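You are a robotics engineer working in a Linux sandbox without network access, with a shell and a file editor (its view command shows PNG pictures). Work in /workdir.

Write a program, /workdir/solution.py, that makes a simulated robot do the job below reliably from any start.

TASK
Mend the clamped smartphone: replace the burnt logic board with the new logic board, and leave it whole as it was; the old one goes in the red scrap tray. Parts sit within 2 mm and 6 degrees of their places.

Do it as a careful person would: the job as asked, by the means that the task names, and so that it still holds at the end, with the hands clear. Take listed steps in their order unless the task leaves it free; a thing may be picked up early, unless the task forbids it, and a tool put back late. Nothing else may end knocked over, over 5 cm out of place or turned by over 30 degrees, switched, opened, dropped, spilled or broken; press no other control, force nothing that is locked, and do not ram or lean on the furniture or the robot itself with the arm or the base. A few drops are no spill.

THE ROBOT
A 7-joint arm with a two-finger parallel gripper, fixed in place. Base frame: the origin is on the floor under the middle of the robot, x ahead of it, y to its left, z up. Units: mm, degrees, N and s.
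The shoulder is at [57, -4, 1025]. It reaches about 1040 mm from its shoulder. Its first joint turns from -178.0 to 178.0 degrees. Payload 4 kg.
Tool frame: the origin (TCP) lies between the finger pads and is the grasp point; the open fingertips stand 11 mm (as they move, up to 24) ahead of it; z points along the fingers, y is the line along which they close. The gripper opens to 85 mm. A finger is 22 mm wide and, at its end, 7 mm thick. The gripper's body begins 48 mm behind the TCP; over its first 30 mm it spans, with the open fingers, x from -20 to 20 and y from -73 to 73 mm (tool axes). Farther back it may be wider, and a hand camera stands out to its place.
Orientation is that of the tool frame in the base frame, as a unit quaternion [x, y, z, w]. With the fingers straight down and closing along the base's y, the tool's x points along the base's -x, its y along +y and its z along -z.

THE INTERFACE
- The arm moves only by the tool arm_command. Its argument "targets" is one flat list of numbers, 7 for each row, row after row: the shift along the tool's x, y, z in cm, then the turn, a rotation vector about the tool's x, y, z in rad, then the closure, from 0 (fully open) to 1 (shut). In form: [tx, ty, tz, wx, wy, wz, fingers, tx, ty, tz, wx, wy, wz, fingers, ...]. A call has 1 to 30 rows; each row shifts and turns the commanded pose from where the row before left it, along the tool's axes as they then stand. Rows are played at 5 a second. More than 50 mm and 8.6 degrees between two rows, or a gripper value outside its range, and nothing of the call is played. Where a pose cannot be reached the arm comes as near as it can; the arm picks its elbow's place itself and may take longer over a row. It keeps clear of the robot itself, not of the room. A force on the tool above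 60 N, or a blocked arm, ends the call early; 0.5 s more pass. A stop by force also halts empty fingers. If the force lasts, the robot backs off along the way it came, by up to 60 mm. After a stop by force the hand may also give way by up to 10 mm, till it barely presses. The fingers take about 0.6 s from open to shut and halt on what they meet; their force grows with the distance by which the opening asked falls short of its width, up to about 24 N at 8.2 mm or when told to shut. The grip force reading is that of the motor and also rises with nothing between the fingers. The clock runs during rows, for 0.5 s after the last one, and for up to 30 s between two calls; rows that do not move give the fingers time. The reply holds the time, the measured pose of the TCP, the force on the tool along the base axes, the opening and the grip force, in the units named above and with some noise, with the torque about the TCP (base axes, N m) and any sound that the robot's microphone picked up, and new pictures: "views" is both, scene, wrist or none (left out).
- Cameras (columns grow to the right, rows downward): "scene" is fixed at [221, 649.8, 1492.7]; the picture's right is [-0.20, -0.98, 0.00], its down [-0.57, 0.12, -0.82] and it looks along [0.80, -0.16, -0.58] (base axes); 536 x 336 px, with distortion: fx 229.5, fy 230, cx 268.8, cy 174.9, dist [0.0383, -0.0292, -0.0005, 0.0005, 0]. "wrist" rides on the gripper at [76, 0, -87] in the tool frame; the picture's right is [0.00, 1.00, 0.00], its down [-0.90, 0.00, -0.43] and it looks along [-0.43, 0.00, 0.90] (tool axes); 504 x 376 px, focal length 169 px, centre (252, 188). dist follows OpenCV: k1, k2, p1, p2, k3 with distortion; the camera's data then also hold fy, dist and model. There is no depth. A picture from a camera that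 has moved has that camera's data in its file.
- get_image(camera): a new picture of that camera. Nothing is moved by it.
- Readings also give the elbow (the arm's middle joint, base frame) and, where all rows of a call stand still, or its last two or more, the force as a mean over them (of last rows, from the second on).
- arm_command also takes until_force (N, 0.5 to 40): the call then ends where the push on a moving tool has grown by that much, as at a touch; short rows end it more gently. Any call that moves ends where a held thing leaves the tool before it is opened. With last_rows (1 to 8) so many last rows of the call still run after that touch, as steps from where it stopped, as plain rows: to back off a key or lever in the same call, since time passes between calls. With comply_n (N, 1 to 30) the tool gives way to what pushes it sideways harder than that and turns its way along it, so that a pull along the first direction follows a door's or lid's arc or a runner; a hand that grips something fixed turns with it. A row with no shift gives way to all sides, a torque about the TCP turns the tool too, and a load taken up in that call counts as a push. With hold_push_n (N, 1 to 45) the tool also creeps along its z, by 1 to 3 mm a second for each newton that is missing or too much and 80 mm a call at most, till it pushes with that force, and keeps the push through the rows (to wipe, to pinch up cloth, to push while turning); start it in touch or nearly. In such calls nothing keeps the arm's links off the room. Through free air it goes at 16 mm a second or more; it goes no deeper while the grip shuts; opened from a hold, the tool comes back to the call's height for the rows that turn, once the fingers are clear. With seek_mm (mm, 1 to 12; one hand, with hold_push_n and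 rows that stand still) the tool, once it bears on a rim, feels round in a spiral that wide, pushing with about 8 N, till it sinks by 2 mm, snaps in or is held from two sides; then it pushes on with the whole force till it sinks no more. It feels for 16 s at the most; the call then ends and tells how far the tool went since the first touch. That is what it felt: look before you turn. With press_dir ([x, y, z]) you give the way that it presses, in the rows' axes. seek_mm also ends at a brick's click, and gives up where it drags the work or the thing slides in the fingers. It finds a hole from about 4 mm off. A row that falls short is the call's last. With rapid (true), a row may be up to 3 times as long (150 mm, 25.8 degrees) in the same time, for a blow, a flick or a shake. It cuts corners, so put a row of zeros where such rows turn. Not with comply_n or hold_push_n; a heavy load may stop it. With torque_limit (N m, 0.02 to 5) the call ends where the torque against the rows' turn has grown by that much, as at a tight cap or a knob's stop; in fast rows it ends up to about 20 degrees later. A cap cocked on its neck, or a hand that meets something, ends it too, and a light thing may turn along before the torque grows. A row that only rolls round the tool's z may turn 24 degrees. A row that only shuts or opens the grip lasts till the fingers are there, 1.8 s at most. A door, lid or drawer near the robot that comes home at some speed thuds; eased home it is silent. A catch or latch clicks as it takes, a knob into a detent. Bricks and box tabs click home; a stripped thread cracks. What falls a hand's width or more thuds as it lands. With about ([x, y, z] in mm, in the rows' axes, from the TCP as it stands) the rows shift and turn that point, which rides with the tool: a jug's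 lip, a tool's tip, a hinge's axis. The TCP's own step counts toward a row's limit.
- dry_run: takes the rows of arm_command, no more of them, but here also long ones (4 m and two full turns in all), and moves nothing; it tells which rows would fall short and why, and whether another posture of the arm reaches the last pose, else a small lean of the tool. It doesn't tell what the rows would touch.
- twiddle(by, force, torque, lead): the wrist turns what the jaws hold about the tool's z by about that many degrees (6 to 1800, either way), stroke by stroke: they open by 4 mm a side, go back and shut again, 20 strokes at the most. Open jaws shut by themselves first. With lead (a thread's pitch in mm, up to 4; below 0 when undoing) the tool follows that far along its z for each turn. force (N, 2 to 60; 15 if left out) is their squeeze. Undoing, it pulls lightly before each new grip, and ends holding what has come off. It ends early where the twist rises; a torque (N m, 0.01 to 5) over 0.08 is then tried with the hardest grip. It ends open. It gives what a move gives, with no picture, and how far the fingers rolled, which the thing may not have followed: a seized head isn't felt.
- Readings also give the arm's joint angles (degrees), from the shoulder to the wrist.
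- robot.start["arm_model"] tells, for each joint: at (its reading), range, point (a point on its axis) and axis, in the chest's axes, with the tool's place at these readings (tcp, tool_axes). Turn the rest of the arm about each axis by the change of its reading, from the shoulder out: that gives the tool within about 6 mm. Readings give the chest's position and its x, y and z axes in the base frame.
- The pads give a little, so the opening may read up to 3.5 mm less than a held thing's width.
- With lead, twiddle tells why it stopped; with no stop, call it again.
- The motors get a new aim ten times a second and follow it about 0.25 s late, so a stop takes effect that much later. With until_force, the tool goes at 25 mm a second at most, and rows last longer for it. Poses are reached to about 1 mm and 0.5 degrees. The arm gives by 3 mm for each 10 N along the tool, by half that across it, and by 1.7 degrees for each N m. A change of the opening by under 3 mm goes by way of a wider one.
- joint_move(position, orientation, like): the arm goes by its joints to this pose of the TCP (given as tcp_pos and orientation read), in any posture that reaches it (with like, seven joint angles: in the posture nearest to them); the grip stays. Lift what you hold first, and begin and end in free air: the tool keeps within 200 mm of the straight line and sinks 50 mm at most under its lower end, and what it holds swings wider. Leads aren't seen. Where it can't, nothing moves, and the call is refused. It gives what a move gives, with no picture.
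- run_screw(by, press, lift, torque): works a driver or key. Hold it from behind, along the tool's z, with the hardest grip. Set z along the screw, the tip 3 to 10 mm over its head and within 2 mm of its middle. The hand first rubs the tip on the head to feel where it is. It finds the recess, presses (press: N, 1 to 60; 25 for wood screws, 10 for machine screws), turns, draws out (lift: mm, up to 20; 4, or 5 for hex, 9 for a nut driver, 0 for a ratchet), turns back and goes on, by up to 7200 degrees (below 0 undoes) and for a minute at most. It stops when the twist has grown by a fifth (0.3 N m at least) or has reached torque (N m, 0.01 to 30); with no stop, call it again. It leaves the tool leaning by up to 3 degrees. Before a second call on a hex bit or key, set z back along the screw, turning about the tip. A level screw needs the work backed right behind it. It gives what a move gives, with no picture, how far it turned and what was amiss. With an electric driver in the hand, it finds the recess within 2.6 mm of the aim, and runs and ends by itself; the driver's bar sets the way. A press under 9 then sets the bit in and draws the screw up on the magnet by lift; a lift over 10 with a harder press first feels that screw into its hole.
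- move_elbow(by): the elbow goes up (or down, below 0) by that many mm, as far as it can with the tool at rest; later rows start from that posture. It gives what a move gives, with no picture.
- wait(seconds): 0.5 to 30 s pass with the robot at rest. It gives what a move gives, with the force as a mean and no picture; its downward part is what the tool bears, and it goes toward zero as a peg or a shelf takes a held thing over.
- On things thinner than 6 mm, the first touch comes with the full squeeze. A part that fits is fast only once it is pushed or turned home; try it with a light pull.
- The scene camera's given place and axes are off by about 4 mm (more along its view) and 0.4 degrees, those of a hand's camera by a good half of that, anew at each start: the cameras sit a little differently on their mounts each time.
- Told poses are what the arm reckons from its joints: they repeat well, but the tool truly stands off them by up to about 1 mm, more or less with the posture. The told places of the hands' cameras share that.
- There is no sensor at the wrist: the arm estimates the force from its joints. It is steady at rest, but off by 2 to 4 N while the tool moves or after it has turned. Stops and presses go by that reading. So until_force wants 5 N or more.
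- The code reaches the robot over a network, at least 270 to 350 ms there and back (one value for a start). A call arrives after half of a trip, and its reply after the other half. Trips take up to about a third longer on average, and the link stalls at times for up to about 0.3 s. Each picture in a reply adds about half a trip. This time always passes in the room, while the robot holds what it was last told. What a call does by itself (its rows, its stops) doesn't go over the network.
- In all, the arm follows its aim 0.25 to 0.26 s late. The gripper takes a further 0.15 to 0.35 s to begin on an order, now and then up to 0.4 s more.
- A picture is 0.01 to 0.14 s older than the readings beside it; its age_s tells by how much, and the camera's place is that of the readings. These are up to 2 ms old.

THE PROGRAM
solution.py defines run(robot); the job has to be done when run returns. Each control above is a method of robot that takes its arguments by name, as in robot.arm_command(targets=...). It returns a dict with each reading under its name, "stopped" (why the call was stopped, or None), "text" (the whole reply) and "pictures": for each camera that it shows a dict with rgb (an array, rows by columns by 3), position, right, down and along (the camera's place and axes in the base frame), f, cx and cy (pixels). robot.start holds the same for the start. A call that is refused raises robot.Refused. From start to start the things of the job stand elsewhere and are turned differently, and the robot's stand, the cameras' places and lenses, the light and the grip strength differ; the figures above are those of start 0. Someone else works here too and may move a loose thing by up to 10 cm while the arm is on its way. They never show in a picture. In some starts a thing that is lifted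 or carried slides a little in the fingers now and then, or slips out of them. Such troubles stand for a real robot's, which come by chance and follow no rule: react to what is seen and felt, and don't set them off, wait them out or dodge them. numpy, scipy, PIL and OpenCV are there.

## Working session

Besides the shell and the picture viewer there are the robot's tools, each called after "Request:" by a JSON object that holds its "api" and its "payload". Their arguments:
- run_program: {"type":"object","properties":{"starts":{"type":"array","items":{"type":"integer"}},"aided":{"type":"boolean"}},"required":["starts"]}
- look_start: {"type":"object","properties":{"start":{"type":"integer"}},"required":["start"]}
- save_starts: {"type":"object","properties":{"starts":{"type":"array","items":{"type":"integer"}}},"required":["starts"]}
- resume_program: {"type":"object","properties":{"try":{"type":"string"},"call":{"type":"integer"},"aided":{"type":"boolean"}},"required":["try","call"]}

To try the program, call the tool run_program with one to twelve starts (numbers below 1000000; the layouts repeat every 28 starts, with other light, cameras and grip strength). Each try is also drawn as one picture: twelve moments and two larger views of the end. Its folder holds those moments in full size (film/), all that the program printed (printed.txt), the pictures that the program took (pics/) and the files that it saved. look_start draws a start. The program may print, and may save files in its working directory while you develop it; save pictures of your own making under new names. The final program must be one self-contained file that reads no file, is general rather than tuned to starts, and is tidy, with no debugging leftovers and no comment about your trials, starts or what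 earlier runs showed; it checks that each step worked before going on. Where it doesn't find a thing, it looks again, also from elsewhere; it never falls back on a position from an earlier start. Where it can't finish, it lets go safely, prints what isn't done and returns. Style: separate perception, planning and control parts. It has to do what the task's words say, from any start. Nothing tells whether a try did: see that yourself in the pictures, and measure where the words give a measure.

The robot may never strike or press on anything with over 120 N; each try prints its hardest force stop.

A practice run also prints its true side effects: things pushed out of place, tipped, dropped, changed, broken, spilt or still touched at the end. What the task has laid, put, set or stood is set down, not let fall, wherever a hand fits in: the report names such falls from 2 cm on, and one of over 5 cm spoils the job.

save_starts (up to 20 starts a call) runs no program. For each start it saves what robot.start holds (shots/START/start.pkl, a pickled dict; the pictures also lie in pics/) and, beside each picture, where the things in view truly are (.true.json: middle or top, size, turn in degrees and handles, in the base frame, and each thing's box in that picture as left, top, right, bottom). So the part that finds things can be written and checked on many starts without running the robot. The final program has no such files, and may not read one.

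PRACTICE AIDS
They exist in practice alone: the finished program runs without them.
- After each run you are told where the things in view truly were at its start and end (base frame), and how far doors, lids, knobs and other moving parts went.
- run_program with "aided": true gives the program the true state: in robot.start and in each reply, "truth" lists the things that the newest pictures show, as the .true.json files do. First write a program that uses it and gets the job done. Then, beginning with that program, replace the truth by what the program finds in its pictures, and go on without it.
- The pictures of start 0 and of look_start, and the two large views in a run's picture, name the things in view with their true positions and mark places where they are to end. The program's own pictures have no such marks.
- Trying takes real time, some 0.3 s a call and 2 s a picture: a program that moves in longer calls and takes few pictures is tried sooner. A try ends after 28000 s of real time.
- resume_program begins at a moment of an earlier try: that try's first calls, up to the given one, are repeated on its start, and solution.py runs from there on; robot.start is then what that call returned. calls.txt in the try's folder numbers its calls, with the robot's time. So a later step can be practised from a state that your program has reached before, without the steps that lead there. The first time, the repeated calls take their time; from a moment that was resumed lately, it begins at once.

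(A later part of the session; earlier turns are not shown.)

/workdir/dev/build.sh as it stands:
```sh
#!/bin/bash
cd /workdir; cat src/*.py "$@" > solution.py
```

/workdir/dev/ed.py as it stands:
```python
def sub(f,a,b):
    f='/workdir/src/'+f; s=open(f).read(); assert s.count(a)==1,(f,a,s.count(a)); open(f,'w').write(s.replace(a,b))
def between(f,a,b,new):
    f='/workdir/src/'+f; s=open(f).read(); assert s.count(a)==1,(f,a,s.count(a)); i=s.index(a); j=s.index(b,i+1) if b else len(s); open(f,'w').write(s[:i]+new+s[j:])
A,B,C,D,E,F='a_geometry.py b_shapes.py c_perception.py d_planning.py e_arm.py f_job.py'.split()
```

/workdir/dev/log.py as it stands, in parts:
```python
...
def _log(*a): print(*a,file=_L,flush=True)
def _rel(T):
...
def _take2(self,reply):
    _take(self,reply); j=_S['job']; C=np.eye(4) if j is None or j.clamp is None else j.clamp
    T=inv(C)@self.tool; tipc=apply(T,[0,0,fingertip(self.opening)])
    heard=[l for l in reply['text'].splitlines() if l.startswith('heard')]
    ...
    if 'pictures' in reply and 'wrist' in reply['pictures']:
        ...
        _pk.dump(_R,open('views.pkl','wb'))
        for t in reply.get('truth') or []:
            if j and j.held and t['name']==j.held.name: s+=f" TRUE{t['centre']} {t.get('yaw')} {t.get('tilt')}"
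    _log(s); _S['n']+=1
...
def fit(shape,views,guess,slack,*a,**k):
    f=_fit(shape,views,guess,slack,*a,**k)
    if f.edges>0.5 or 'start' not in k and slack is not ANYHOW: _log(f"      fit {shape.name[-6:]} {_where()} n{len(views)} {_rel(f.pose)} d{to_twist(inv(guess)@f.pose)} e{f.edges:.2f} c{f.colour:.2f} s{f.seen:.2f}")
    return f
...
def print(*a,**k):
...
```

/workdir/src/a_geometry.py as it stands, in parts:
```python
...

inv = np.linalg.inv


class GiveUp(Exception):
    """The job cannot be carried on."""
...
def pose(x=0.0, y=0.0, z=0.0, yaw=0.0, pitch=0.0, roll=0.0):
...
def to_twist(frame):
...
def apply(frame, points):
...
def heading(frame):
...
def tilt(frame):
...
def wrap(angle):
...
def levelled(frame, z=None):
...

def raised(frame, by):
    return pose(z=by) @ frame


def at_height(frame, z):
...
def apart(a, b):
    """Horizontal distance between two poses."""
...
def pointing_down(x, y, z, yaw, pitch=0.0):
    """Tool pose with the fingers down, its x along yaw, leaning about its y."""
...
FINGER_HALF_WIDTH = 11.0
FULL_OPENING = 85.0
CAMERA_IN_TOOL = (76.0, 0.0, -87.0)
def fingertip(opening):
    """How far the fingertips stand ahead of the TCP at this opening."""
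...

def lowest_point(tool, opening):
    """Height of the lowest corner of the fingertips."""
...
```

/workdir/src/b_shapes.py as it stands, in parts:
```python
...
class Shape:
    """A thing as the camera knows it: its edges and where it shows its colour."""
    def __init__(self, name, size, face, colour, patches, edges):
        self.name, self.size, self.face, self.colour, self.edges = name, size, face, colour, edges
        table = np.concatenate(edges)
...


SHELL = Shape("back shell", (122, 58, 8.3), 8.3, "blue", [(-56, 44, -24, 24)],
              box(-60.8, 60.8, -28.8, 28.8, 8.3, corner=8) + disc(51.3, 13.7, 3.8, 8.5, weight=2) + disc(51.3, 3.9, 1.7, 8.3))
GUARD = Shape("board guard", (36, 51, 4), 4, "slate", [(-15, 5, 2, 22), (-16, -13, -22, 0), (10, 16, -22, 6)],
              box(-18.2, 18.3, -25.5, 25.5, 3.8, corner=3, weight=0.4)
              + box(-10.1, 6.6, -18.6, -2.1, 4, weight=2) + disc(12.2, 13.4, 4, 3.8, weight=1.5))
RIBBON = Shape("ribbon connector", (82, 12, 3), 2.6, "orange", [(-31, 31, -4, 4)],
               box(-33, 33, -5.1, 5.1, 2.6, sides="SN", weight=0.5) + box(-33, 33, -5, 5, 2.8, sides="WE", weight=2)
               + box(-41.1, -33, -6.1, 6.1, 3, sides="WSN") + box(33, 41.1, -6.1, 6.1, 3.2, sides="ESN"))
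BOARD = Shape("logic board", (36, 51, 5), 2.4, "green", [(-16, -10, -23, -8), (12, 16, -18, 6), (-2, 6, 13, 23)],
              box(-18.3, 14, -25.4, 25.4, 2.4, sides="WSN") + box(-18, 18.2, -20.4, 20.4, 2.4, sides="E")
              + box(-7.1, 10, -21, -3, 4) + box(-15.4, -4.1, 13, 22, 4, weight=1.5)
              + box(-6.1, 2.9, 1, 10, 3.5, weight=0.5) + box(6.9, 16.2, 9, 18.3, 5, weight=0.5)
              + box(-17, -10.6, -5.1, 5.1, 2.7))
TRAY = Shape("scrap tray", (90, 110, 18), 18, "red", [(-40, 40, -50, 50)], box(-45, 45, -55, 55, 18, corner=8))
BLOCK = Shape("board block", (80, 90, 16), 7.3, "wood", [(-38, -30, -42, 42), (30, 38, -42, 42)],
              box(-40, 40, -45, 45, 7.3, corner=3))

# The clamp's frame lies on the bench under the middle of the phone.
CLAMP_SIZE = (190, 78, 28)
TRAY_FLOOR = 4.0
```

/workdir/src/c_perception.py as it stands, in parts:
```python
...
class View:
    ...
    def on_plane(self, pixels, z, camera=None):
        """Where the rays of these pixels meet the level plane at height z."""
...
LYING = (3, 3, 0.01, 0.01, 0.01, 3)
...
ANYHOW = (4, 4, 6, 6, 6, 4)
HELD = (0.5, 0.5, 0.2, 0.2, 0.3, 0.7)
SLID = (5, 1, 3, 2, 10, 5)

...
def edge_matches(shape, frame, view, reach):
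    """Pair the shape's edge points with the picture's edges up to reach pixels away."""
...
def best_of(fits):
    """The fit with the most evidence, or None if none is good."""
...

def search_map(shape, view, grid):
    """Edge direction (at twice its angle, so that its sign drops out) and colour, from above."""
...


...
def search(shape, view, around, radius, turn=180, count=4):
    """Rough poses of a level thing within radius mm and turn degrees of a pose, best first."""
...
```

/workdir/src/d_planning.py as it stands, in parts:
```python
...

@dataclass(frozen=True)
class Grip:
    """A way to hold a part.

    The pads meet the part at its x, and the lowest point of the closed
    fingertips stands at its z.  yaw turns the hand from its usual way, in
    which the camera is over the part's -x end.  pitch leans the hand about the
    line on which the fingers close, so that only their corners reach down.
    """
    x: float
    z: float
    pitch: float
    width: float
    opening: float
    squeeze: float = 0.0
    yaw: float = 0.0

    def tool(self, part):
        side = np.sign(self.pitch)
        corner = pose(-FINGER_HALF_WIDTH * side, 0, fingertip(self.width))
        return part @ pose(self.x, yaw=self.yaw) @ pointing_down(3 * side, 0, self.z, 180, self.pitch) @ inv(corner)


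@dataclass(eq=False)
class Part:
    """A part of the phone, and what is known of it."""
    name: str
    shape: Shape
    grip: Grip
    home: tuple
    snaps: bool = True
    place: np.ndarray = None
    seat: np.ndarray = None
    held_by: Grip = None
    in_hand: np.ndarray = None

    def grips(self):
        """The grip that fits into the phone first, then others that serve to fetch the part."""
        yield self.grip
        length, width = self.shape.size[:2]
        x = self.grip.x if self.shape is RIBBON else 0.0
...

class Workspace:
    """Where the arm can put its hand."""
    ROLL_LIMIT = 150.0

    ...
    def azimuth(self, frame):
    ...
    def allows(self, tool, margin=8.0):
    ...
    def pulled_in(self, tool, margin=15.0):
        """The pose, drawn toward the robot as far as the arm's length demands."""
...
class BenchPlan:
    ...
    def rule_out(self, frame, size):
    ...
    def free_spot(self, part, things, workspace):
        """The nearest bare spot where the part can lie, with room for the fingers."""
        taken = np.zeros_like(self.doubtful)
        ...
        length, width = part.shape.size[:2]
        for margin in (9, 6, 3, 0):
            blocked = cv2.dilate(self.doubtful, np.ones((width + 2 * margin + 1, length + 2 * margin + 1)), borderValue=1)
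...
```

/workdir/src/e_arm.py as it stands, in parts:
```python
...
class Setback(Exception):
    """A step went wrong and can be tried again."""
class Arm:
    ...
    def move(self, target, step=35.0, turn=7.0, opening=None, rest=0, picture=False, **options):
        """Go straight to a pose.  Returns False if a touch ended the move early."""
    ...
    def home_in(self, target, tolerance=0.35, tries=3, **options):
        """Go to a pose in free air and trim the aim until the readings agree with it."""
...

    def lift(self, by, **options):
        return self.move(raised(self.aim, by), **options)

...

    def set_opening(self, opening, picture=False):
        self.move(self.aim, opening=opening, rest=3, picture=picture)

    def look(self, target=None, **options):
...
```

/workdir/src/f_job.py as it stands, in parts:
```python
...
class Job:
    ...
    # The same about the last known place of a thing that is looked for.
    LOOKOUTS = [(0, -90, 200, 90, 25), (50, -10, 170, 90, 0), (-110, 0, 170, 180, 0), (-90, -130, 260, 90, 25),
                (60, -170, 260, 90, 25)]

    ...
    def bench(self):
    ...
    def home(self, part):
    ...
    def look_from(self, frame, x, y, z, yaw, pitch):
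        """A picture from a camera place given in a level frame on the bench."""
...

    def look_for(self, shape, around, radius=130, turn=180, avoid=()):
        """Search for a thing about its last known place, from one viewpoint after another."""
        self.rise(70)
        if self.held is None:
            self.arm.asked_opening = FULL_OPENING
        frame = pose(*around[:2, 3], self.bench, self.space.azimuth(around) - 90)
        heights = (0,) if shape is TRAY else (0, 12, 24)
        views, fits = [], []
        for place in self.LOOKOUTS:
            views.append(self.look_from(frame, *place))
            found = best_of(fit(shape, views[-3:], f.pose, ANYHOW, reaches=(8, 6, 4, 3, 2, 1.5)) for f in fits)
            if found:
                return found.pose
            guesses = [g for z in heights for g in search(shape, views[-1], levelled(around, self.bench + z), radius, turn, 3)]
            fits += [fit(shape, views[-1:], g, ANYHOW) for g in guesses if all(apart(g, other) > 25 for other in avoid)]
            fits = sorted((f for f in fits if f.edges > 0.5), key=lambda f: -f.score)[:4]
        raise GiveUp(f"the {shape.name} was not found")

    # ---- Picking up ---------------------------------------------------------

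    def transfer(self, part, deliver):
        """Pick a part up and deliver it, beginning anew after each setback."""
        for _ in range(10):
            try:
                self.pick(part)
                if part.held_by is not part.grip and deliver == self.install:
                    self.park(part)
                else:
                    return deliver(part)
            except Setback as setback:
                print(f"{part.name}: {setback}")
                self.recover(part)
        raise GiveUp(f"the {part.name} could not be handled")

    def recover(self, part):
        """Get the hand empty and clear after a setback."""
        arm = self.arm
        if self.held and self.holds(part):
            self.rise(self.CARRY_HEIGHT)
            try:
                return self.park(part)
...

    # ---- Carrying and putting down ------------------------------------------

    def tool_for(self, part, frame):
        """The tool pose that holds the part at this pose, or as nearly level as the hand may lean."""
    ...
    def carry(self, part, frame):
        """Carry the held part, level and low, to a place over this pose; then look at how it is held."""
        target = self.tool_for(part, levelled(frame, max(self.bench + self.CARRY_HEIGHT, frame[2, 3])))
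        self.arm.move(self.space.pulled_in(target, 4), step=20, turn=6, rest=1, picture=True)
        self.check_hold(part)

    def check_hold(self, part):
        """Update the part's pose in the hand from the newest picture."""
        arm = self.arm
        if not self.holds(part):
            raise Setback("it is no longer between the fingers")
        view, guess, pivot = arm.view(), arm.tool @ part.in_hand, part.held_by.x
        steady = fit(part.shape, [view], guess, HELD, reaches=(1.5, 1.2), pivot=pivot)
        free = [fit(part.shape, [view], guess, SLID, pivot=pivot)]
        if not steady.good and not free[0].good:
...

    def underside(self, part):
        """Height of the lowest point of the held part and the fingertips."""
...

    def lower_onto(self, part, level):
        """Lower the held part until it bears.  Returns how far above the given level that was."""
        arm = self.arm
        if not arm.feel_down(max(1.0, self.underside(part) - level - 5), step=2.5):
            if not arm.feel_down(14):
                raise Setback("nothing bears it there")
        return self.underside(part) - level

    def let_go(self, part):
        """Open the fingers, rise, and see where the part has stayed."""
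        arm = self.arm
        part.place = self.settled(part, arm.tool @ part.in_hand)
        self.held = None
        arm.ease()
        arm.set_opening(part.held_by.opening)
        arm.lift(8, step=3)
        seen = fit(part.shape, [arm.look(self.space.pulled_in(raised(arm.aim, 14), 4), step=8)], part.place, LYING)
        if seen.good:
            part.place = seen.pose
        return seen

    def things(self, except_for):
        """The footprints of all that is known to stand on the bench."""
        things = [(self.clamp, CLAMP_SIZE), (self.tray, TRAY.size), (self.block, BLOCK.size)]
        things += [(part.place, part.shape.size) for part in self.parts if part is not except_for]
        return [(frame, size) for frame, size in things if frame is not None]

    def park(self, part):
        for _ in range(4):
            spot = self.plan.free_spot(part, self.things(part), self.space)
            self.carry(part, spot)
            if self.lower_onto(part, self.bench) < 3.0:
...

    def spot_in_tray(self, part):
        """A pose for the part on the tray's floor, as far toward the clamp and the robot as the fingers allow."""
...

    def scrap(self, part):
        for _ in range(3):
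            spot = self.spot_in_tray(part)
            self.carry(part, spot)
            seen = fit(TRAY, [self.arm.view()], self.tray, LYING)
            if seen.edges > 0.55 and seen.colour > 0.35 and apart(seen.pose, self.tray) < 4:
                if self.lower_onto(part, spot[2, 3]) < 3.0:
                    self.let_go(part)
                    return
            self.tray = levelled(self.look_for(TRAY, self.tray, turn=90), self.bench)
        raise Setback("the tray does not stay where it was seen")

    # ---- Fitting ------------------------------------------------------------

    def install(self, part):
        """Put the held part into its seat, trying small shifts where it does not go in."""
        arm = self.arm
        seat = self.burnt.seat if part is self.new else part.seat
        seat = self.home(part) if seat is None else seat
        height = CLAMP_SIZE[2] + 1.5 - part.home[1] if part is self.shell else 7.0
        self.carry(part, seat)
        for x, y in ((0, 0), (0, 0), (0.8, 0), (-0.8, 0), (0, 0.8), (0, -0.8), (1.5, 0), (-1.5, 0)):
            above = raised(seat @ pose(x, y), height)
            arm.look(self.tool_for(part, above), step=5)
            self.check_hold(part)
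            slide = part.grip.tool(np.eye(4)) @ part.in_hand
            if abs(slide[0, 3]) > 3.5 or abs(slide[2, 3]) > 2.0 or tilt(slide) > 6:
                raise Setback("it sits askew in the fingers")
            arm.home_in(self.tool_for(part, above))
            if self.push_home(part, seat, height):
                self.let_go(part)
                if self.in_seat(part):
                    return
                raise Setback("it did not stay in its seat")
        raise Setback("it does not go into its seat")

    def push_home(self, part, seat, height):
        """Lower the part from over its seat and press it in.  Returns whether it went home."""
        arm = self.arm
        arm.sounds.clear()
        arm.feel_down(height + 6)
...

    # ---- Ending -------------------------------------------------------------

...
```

View /tmp/m1.png

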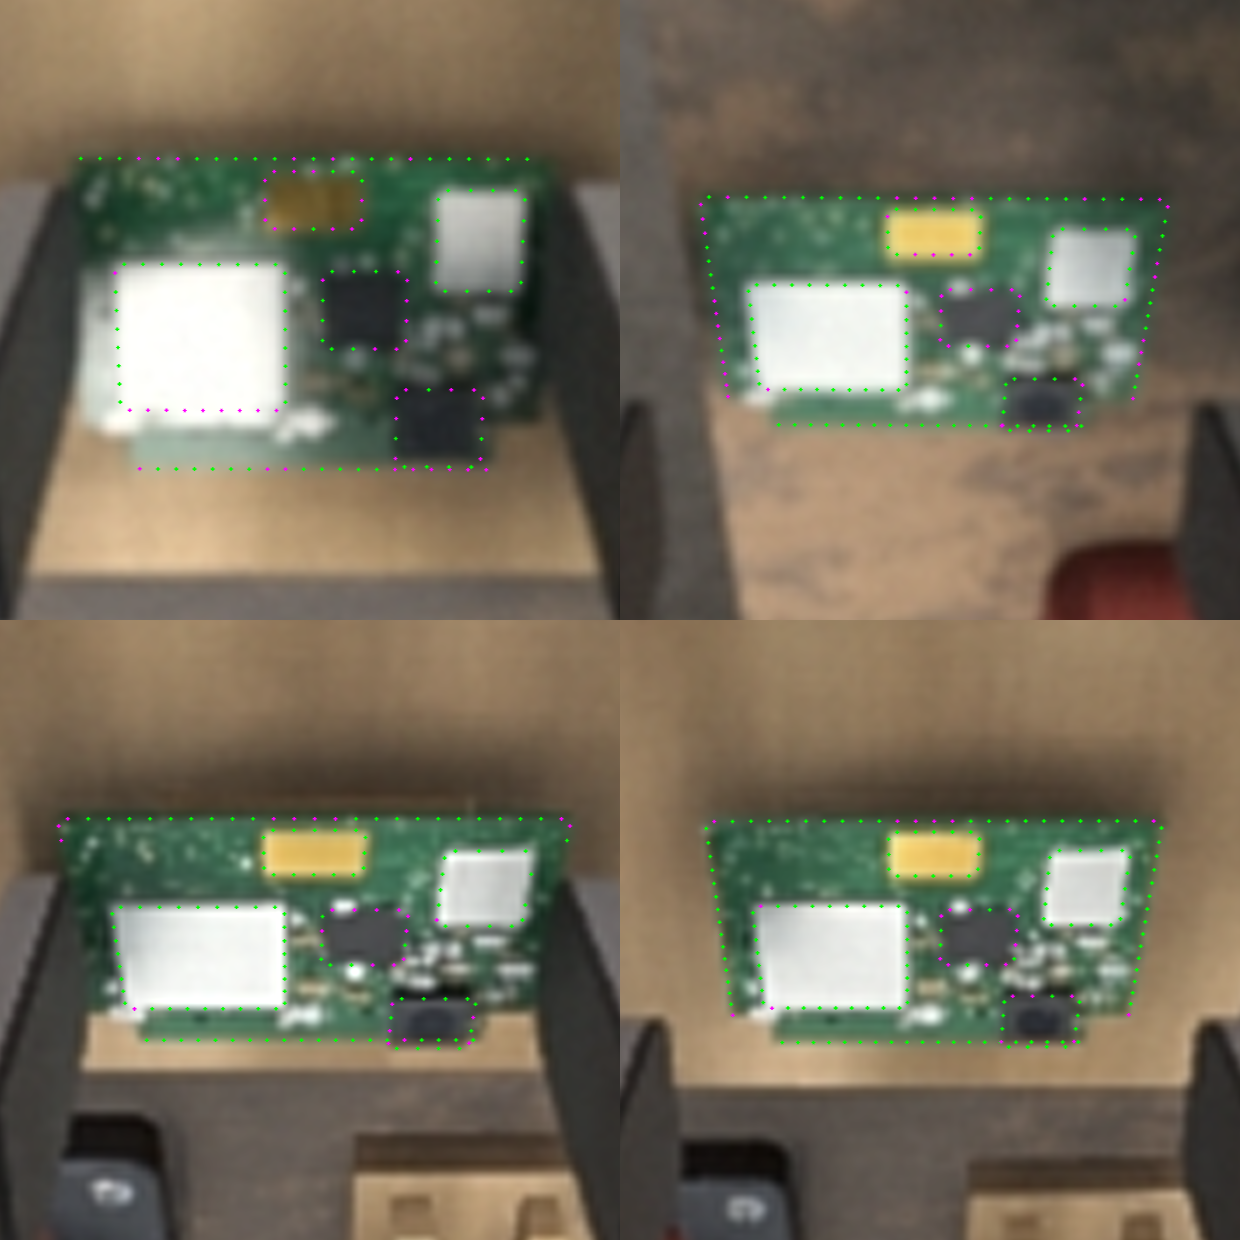

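```bash
cd /workdir && python3 - <<'E'
exec(open('/workdir/dev/ed.py').read())
# ---------------- geometry
sub(A,'''def raised(frame, by):
    return pose(z=by) @ frame
''','''def raised(frame, by, up=UP):
    return pose(*(by * up)) @ frame
''')
sub(A,'inv = np.linalg.inv\n','inv = np.linalg.inv\nUP = np.array([0.0, 0.0, 1.0])\n')
sub(A,'''def lowest_point(tool, opening):''','''def hand_points(opening):
    """Points on the fingers, the gripper's body and the camera, in the tool frame."""
    tip = fingertip(opening)
    rings = [(FINGER_HALF_WIDTH, out, tip - back) for out in (0, 3.5, 7) for back in (0, 6, 14, 30)]
    rings += [(14, 20, tip - 45), (20, 31, -48)]
    points = [(x * half, side * (opening / 2 + out), z)
              for half, out, z in rings for x in (-1, -0.5, 0, 0.5, 1) for side in (-1, 1)]
    return np.array(points + [(CAMERA_IN_TOOL[0] + 20, y, CAMERA_IN_TOOL[2] + 12) for y in (-45, 0, 45)])


def lowest_point(tool, opening):''')
# ---------------- shapes
sub(B,'self.name, self.size, self.face, self.colour, self.edges = name, size, face, colour, edges','self.name, self.size, self.face, self.colour, self.patches = name, size, face, colour, patches')
between(B,"# The clamp's frame lies",None,'''# The clamp's frame lies on the bench under the middle of the phone.
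CLAMP_SIZE = (190, 78, 28)
TRAY_FLOOR = 4.0

# What the fingers must keep out of, as blocks: x and y of the middle, length, width and height.
CLAMP_SOLIDS = [(0, 0, 164, 77, 9), (0, 0, 122, 57, 19.5), (0, 0, 140, 38, 19.5), (95, 0, 50, 10, 19)]
TRAY_SOLIDS = [(0, 0, 90, 110, TRAY_FLOOR)] + [block for s in (-1, 1) for block in
                                               ((s * 43, 0, 5, 110, 18), (0, s * 53, 90, 5, 18))]
BLOCK_SOLIDS = [(0, 0, 80, 90, 7.3), (0, 0, 20, 30, 16)]


''')
# ---------------- perception
sub(C,'''HELD = (0.5, 0.5, 0.2, 0.2, 0.3, 0.7)
SLID = (5, 1, 3, 2, 10, 5)''','''HELD = (0.5, 0.3, 0.2, 0.2, 0.3, 0.5)
SLID = (5, 0.7, 3, 1.5, 8, 3)''')
sub(C,'''def search_map(shape, view, grid):''','''def as_seen(shape, view, frame):
    """The shape with its points moved onto this picture's edges, to follow a held part by."""
    m = edge_matches(shape, frame, view, 1.5)
    keep = m.visible & (m.strength > 0.5) & (abs(m.offset) < 1.3)
    if keep.sum() < 30:
        return shape
    points = view.on_plane(m.pixels, shape.points[:, 2], inv(frame) @ view.camera)
    edges = np.c_[points, shape.normals[:, :2], shape.weights][keep]
    return Shape(shape.name, shape.size, shape.face, shape.colour, shape.patches, [edges])


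def follow(shape, view, guess, pivot):
    """The pose of a held part: the guess, unless the picture clearly shows that it has slid."""
    steady = fit(shape, [view], guess, HELD, reaches=(1.5, 1.2), pivot=pivot)
    if steady.edges < 0.85:
        slid = best_of(fit(shape, [view], guess, SLID, reaches=(3, 2, 1.5, 1.2), pivot=pivot, start=(x, 0, 0, 0, pitch, 0))
                       for x in (0, -3, 3, -6, 6, -10, 10) for pitch in (0, -6, 6, -14, 14, -26, 26))
        if slid and slid.edges > steady.edges + 0.15:
            return slid.pose
    return steady.pose if steady.good and apart(steady.pose, guess) > 0.4 else guess


def search_map(shape, view, grid):''')
# ---------------- planning
between(D,'@dataclass(frozen=True)','class Workspace:','''@dataclass(frozen=True)
class Grip:
    """A way to hold a part.

    The pads meet the part at its x, and the lowest point of the closed
    fingertips stands at its z.  yaw turns the hand from its usual way, in
    which the camera is over the part's -x end.  pitch leans the hand about the
    line on which the fingers close, so that only their corners reach down.
    """
    x: float
    z: float
    pitch: float
    width: float
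    opening: float
    yaw: float = 0.0

    @property
    def squeeze(self):
        """The opening to ask for, so as to hold with the full force."""
        return self.width - (8.8 if self.width > 20 else 4.0)

    @property
    def advance(self):
        """How far the fingertips move forward as they close."""
        return fingertip(self.width) - fingertip(self.opening)

    def tool(self, part):
        side = np.sign(self.pitch)
        corner = pose(-FINGER_HALF_WIDTH * side, 0, fingertip(self.width))
        return part @ pose(self.x, yaw=self.yaw) @ pointing_down(3 * side, 0, self.z, 180, self.pitch) @ inv(corner)

    def overlap(self, part, solids):
        """How deep the hand would reach into the worst of these blocks."""
        points = apply(self.tool(part), np.r_[hand_points(self.opening), hand_points(self.width)])
        return max((np.multiply(size, [0.5, 0.5, 1]) - abs(apply(inv(frame), points))).min(axis=1).max()
                   for frame, size in solids)


@dataclass(eq=False)
class Part:
    """A part of the phone, and what is known of it."""
    name: str
    shape: Shape
    home: tuple                 # x and z of its seat in the clamp's frame
    fitting: tuple              # the grips with which the fingers fit into the phone
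    snaps: bool = True
    place: np.ndarray = None    # where it last lay
    lost: bool = False
    seat: np.ndarray = None     # where it was seen in the phone
    held_by: Grip = None
    in_hand: np.ndarray = None
    looks: Shape = None         # its edges as the camera saw them in the hand

    def grips(self):
        """The fitting grips first, then others that serve to fetch the part."""
        yield from self.fitting
        length, width, height = self.shape.size
        usual = self.fitting[0]
        places = {RIBBON: (usual.x, -usual.x), SHELL: (0, 20, -20, 40, -40)}.get(self.shape, (0, 8, -8))
        for z in (0.0, height / 4, height / 2):
            for x in places:
                for pitch in (-12, 12, -22, 22, 32, 42):
                    for yaw in (0, 180):
                        yield Grip(x, z, pitch, usual.width, width + 7, yaw)
                    if length < 70 and x == 0:
                        for yaw in (-90, 90):
                            yield Grip(0, z - 0.5, pitch, length + 0.3, length + 9, yaw)


def phone_parts():
    board_grips = (Grip(-5, -0.4, -15, 50.8, 55.5), Grip(4, -0.4, 15, 50.8, 55.5), Grip(4, -0.4, 24, 50.8, 55.5))
    return (Part("back shell", SHELL, (0, 19.6), (Grip(0, 1.5, 0, 58, 68),)),
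            Part("board guard", GUARD, (39, 22), (Grip(-4, 0.4, -6, 50.8, 58), Grip(3, 0.4, 8, 50.8, 58))),
            Part("ribbon connector", RIBBON, (-11, 22), (Grip(36.5, -0.2, -12, 11.9, 16),)),
            Part("burnt logic board", BOARD, (39, 19.5), board_grips, snaps=False),
            Part("new logic board", BOARD, (39, 19.5), board_grips, snaps=False))


''')
between(D,'        for margin in (9, 6, 3, 0):',None,'''        cost = np.full(taken.shape, np.inf)
        x, y = np.meshgrid(*(np.arange(-half, half + 1) for half in self.HALF))
        for margin in (0, 3, 6, 9):
            blocked = cv2.dilate(self.doubtful, np.ones((width + 2 * margin + 1, length + 2 * margin + 1)), borderValue=1)
            blocked |= cv2.dilate(taken, np.ones((int(part.fitting[0].opening) + 2 * margin + 19, length + 2 * margin + 25)))
            cost = np.where(blocked, cost, np.hypot(x - part.home[0], y) - 20 * margin)
        usable = np.isfinite(cost) & (x % 3 == 0) & (y % 3 == 0)
        for k in np.argsort(cost[usable]):
            spot = self.clamp @ pose(x[usable][k], y[usable][k])
            in_reach = [workspace.allows(raised(grip.tool(spot), 45), 15) for grip in (part.held_by, *part.fitting)]
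            if in_reach[0] and any(in_reach[1:]):
                return spot
        raise GiveUp(f"there is no free spot on the bench for the {part.name}")


''')
sub(D,'''        for k in np.argsort(cost[usable]):
            spot = self.clamp @ pose(x[usable][k], y[usable][k])
''','''        for place in np.c_[x[usable], y[usable]][np.argsort(cost[usable])]:
            spot = self.clamp @ pose(*place)
''')
sub(D,'"""The nearest bare spot where the part can lie, with room for the fingers."""','"""A bare spot where the part can lie: near its seat, and with room for the fingers."""')
# ---------------- arm
between(E,'    def lift(self','    def set_opening(','''    def lift(self, by, up=UP, **options):
        return self.move(raised(self.aim, by, up), **options)

    def above(self, frame, up=UP):
        """How far the tool stands above a pose."""
        return (self.tool[:3, 3] - frame[:3, 3]) @ up

    def feel_down(self, depth, step=1.0, up=UP):
        """Lower the hand until it bears lightly on something.  Returns whether it does.

        The force reading alone can deceive, so a touch counts only if the hand
        then fails to follow a further short step.
        """
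        goal = raised(self.aim, -depth, up)
        while depth > 0.1 and not self.lift(-depth, up, step=step, until_force=5):
            stop = self.tool
            self.lift(-self.PRESS, up, step=1, rest=1)
            if self.above(stop, up) > -self.PRESS / 2:
                return True
            depth = (self.aim[:3, 3] - goal[:3, 3]) @ up
        return False

    def ease(self, by=0.0, up=UP, **options):
        """Take the pressure off after a touch, and rise by so much more."""
        self.lift(self.above(self.aim, up) + by, up, step=2, **options)

''')
# ---------------- job
sub(F,'''    LOOKOUTS = [(0, -90, 200, 90, 25), (50, -10, 170, 90, 0), (-110, 0, 170, 180, 0), (-90, -130, 260, 90, 25),
                (60, -170, 260, 90, 25)]''','''    LOOKOUTS = [(0, -90, 200, 90, 25), (-110, 0, 180, 180, 0), (10, -10, 190, 90, 0), (-90, -130, 260, 90, 25),
                (40, -170, 260, 90, 25), (-20, 0, 180, 180, 0)]''')
between(F,'    def look_for(','    # ---- Carrying and putting down','''    def look_for(self, shape, around, radius=130, turn=180, avoid=()):
        """Search for a thing about its last known place, from one viewpoint after another."""
        self.rise(70)
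        self.arm.asked_opening = FULL_OPENING
        frame = pose(*around[:2, 3], self.bench, self.space.azimuth(around) - 90)
        heights = (0,) if shape is TRAY else (0, 12, 24)
        views, fits, best = [], [], None
        for place in self.LOOKOUTS:
            views.append(self.look_from(frame, *place))
            checked = [fit(shape, views[-3:], f.pose, ANYHOW, reaches=(8, 6, 4, 3, 2, 1.5)) for f in fits]
            best = best_of(checked + ([best] if best else []))
            if best and best.edges > 0.72 and best.colour > 0.15:
                break
            guesses = [g for z in heights for g in search(shape, views[-1], levelled(around, self.bench + z), radius, turn, 3)]
            fits += [fit(shape, views[-1:], g, ANYHOW) for g in guesses if all(apart(g, other) > 25 for other in avoid)]
            fits = sorted((f for f in fits if f.edges > 0.45), key=lambda f: -f.score)[:5]
        if best is None:
            raise GiveUp(f"the {shape.name} was not found")
        return best.pose

    def find_again(self, part):
        """Search for a lost part.  Returns whether it lies where it was thought to."""
        twin = [p.place for p in self.parts if p.shape is part.shape and p is not part]
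        found = self.settled(part, self.look_for(part.shape, part.place, turn=100, avoid=twin))
        unmoved = apart(found, part.place) < 2.5 and abs(found[2, 3] - part.place[2, 3]) < 1.5
        part.place, part.lost = found, False
        return unmoved

    def settled(self, part, frame):
        """A seen pose, made level and put on the surface that it nearly lies on."""
        if tilt(frame) > (8 if frame[2, 3] < self.bench + 1.2 else 3.5):
            return frame
        levels = self.bench + np.array([0, TRAY_FLOOR, BLOCK.face, BLOCK.size[2], part.home[1]])
        nearest = levels[np.argmin(abs(levels - max(frame[2, 3], self.bench)))]
        return levelled(frame, nearest if frame[2, 3] < self.bench or abs(nearest - frame[2, 3]) < 1.5 else None)

    def in_seat(self, part):
        offset = to_twist(inv(self.home(part)) @ part.place)
        return np.all(abs(offset) < [2.5, 2.5, 1.5, 3, 3, 4])

    def on_bench(self, part):
        return abs(part.place[2, 3] - self.bench) < 1.5 and tilt(part.place) < 1

    def in_tray(self, part):
        return np.all(abs((inv(self.tray) @ part.place)[:3, 3]) < [30, 40, 12])

    def footprints(self, except_for):
        """The pose and size of all that is known to stand on the bench."""
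        things = [(self.clamp, CLAMP_SIZE), (self.tray, TRAY.size), (self.block, BLOCK.size)]
        things += [(part.place, part.shape.size) for part in self.parts if part is not except_for]
        return [(frame, size) for frame, size in things if frame is not None]

    def solids(self, except_for):
        """The blocks that the hand must keep out of, the bench among them."""
        blocks = [(raised(self.clamp, -100), (2000, 2000, 100))]
        for frame, solids in ((self.clamp, CLAMP_SOLIDS), (self.tray, TRAY_SOLIDS), (self.block, BLOCK_SOLIDS)):
            blocks += [(frame @ pose(*solid[:2]), solid[2:]) for solid in solids if frame is not None]
        return blocks + [(p.place, (*p.shape.size[:2], p.shape.face)) for p in self.parts if p is not except_for]

    # ---- Picking up ---------------------------------------------------------

    def transfer(self, part, deliver):
        """Pick a part up and deliver it, beginning anew after each setback."""
        failed = []
        for _ in range(12):
            try:
                if part.lost:
                    self.find_again(part)
                    if self.has_arrived(part, deliver):
                        return
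                grip = self.sight(part, failed)
                failed.append(grip)
                self.pick(part, grip)
                failed.clear()
                if deliver != self.install or (grip in part.fitting and tilt(part.place) < 1):
                    return deliver(part)
                self.park(part)
            except Setback as setback:
                print(f"{part.name}: {setback}")
                self.recover(part)
        raise GiveUp(f"the {part.name} could not be handled")

    def has_arrived(self, part, deliver):
        """Whether a part that left the fingers early is, all the same, where it was to go."""
        if deliver == self.install:
            return self.in_seat(part) and self.arm.sounds[-1:] == ["snap"]
        return self.in_tray(part) if deliver == self.scrap else self.on_bench(part)

    def recover(self, part):
        """Get the hand empty and clear after a setback."""
        for _ in range(3):
            if self.held and self.holds(part):
                try:
                    self.rise(self.CARRY_HEIGHT)
                    return self.park(part)
                except Setback as setback:
                    print(f"{part.name}: {setback}")
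        if self.held and self.holds(part):
            raise GiveUp(f"the {part.name} could not be set down")
        if self.held:
            part.place, part.lost = levelled(self.arm.tool @ part.in_hand, self.bench), True
            self.held = None
        self.rise(55)

    def rise(self, height):
        """Lift the hand until the fingertips are at least this high over the bench."""
        missing = self.bench + height - self.arm.lowest
        if missing > 2:
            self.arm.move(self.space.pulled_in(raised(self.arm.aim, missing), 5), step=15)

    def holds(self, part):
        return abs(self.arm.opening - part.held_by.width) < 2.5

    def choose_grip(self, part, failed):
        """The first grip that is in reach, leaves the hand clear, and has not just failed."""
        if self.in_seat(part):
            grips = [grip for grip in part.fitting if self.space.allows(raised(grip.tool(part.place), 25), 6)]
        else:
            solids = self.solids(part)
            grips = [grip for grip in part.grips() if self.space.allows(raised(grip.tool(part.place), 25), 15)]
            grips.sort(key=lambda grip: max(0.7, grip.overlap(part.place, solids)))
        if not grips:
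            raise GiveUp(f"the {part.name} is out of reach")
        return min(grips, key=lambda grip: failed.count(grip) // 2)

    def sight(self, part, failed):
        """Hover over a part and see where it lies just now.  Returns the grip to use."""
        arm, confirmed = self.arm, False
        for _ in range(4):
            grip = self.choose_grip(part, failed)
            target = grip.tool(part.place)
            hover = self.space.pulled_in(raised(target, 20, part.place[:3, 2]), 5)
            if apart(hover, arm.aim) > 15:
                self.rise(45)
                high = raised(hover, max(0, self.bench + 45 - lowest_point(hover, grip.width)))
                arm.move(self.space.pulled_in(high, 5), opening=grip.opening)
            seen = fit(part.shape, [arm.look(hover, step=15, opening=grip.opening)], part.place, LYING)
            if seen.good and apart(seen.pose, part.place) < 3.5:
                part.place = seen.pose
                return grip
            if confirmed:
                return grip
            confirmed = self.find_again(part)
        raise Setback("it does not stay where it was seen")

    def reach_for(self, part, grip):
        """Bring the open fingers down beside the part; by touch, where they are to reach the ground."""
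        arm = self.arm
        target, up = grip.tool(part.place), part.place[:3, 2]
        clearance = max(2.0, part.shape.size[2] - grip.z - grip.advance + 1.5)
        arm.home_in(raised(target, clearance, up), step=8)
        if self.on_bench(part) or (self.in_seat(part) and grip.z < 0):
            touched = arm.feel_down(arm.lowest - part.place[2, 3] + 7)
            if not touched or arm.lowest - part.place[2, 3] > 1.8:
                raise Setback("the fingers did not come down on the ground beside it")
            if self.on_bench(part):
                part.place = at_height(part.place, arm.lowest)
            arm.ease(grip.advance + max(grip.z, 0.0))
        elif arm.feel_down(clearance, up=up):
            if arm.above(target, up) > part.shape.face - grip.z - 1.0:
                raise Setback("the fingers landed on something")
            arm.ease(grip.advance, up)
        elif abs(arm.above(target, up)) > 0.5:
            arm.home_in(target, tolerance=0.6)

    def pick(self, part, grip):
        arm = self.arm
        self.reach_for(part, grip)
        part.held_by = grip
        arm.set_opening(grip.squeeze, picture=True)
        if not self.holds(part):
            opening = arm.opening
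            arm.set_opening(grip.opening)
            raise Setback(f"the fingers closed to {opening:.1f} mm")
        view = arm.view()
        gripped = fit(part.shape, [view], part.place, LYING)
        if gripped.good:
            part.place = gripped.pose
        if self.in_seat(part) and part.seat is None:
            part.seat = part.place
        part.in_hand, part.looks = inv(arm.tool) @ part.place, as_seen(part.shape, view, part.place)
        self.held = part
        if not arm.lift(9, step=1.5, until_force=14):
            self.let_go(part)
            raise Setback("it does not come free")
        self.rise(self.CARRY_HEIGHT)
        self.carry(part, arm.tool @ part.in_hand)

''')
sub(F,'step=20, turn=6, rest=1, picture=True)','step=14, turn=5, rest=1, picture=True)')
between(F,'    def check_hold(','    def underside(','''    def check_hold(self, part):
        """Update the part's pose in the hand from the newest picture."""
        arm = self.arm
        if not self.holds(part):
            raise Setback("it is no longer between the fingers")
        part.in_hand = inv(arm.tool) @ follow(part.looks, arm.view(), arm.tool @ part.in_hand, part.held_by.x)

''')
between(F,'    def lower_onto(','    def spot_in_tray(','''    def lower_onto(self, part, level):
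        """Lower the held part until it bears.  Returns whether it does so at the given level."""
        arm = self.arm
        bears = arm.feel_down(max(1.0, self.underside(part) - level - 5), step=2.5) or arm.feel_down(12)
        return bears and self.underside(part) - level < 3.0

    def let_go(self, part):
        """Open the fingers, rise, and see where the part has stayed."""
        arm = self.arm
        part.place = self.settled(part, arm.tool @ part.in_hand)
        self.held = None
        arm.ease()
        arm.set_opening(part.held_by.opening)
        arm.lift(8, step=3)
        seen = fit(part.shape, [arm.look(self.space.pulled_in(raised(arm.aim, 14), 4), step=8)], part.place, LYING)
        if seen.good:
            part.place = seen.pose
        else:
            self.find_again(part)

    def park(self, part):
        for _ in range(4):
            spot = self.plan.free_spot(part, self.footprints(part), self.space)
            self.carry(part, spot)
            if self.lower_onto(part, self.bench):
                return self.let_go(part)
            self.plan.rule_out(spot, part.shape.size)
            self.rise(self.CARRY_HEIGHT)
        raise GiveUp(f"the {part.name} could not be set down")

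''')
between(F,'    def scrap(','    # ---- Ending','''    def scrap(self, part):
        spot = self.spot_in_tray(part)
        self.carry(part, spot)
        seen = fit(TRAY, [self.arm.view()], self.tray, LYING)
        there = seen.edges > 0.5 and seen.colour > 0.3 and apart(seen.pose, self.tray) < 5
        if not (there and self.lower_onto(part, spot[2, 3])):
            self.recover(part)
            self.tray = levelled(self.look_for(TRAY, self.tray, turn=90), self.bench)
            raise Setback("the tray was not where it had been seen")
        self.let_go(part)
        if not self.in_tray(part):
            raise Setback("it did not stay in the tray")

    # ---- Fitting ------------------------------------------------------------

    def install(self, part):
        """Put the held part into its seat, trying small shifts where it does not go in."""
        arm = self.arm
        seat = self.burnt.seat if part is self.new else part.seat
        seat = self.home(part) if seat is None else seat
        height = CLAMP_SIZE[2] + 1.5 - part.home[1] if part is self.shell else 7.0
        self.carry(part, seat)
        for x, y in ((0, 0), (0, 0), (-0.8, 0), (0.8, 0), (0, 0.8), (0, -0.8), (-1.5, 0), (1.5, 0)):
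            above = raised(seat @ pose(x, y), height)
            slide = part.held_by.tool(np.eye(4)) @ part.in_hand
            if abs(slide[0, 3]) > 3.5 or abs(slide[2, 3]) > 2.0 or tilt(slide) > 6:
                raise Setback("it sits askew in the fingers")
            arm.look(self.tool_for(part, above), step=5)
            self.check_hold(part)
            arm.home_in(self.tool_for(part, above))
            if self.push_home(part, seat, height):
                self.let_go(part)
                if not self.in_seat(part) or (part.snaps and arm.sounds[-1] == "pop"):
                    raise Setback("it did not stay in its seat")
                return
        raise Setback("it does not go into its seat")

    def push_home(self, part, seat, height):
        """Lower the part from over its seat and press it in.  Returns whether it went home."""
        arm = self.arm
        arm.sounds.clear()
        arm.feel_down(height + 6)
        if part.snaps and "snap" not in arm.sounds:
            arm.lift(-3, step=1, rest=1)
        if part.snaps and "snap" in arm.sounds:
            return True
        arm.ease(rest=1, picture=True)
        self.check_hold(part)
        offset = inv(seat) @ arm.tool @ part.in_hand
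        return not part.snaps and offset[2, 3] < 2.0 and tilt(offset) < 4

''')
E
sed -i "s/'left the tool'/'left the tool'/" src/e_arm.py
python3 - <<'E'
s=open('/workdir/dev/log.py').read()
s=s.replace("if f.edges>0.5 or 'start' not in k and slack is not ANYHOW:","if (f.edges>0.6 and 'start' not in k) or 'start' not in k and slack is not ANYHOW:")
s=s.replace("""s+=f" TRUE{t['centre']} {t.get('yaw')} {t.get('tilt')}\"""","""s+=f" TRUE{apply(inv(self.tool@j.held.in_hand),t['centre'])-[0,0,j.held.shape.size[2]/2+0]} {wrap(t['yaw']-heading(self.tool@j.held.in_hand)):.0f} tilt{t.get('tilt')}/{tilt(self.tool@j.held.in_hand):.0f}\"""")
s=s.replace("if j and j.held and t['name']==j.held.name:","if j and j.held and t['name']==j.held.name and 'centre' in t:")
s+='''_cg=Job.choose_grip
def _cg2(self,part,failed):
    g=_cg(self,part,failed); _log('      grip',part.name,_rel(part.place),(g.x,g.z,g.pitch,g.yaw),'overlap %.1f'%g.overlap(part.place,self.solids(part))); return g
Job.choose_grip=_cg2
'''
open('/workdir/dev/log.py','w').write(s)
E
dev/build.sh dev/log.py; python3 -c "
exec(open('/workdir/dev/t.py').read())
P=phone_parts()
for p in P[:4]:
    t=time.time(); G=list(p.grips()); sol=[(raised(np.eye(4),-100),(2000,2000,100))]+[(pose(*s[:2]),s[2:]) for s in CLAMP_SOLIDS]
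    o=[g.overlap(pose(0,-90),sol) for g in G]; print(p.name,len(G),np.round(o[:8],1),time.time()-t)
"
```

```text
back shell 181 [-1.5  0.   0.   0.   0.   0.   0.   0. ] 0.09894633293151855
board guard 146 [-0.4 -0.4  0.   0.   0.5  0.5  0.   0. ] 0.07992196083068848
ribbon connector 73 [0.2 0.  0.  0.  0.  0.  0.  0. ] 0.03989839553833008
burnt logic board 147 [0.4 0.4 0.4 0.  0.  0.5 0.5 0. ] 0.07955050468444824
```

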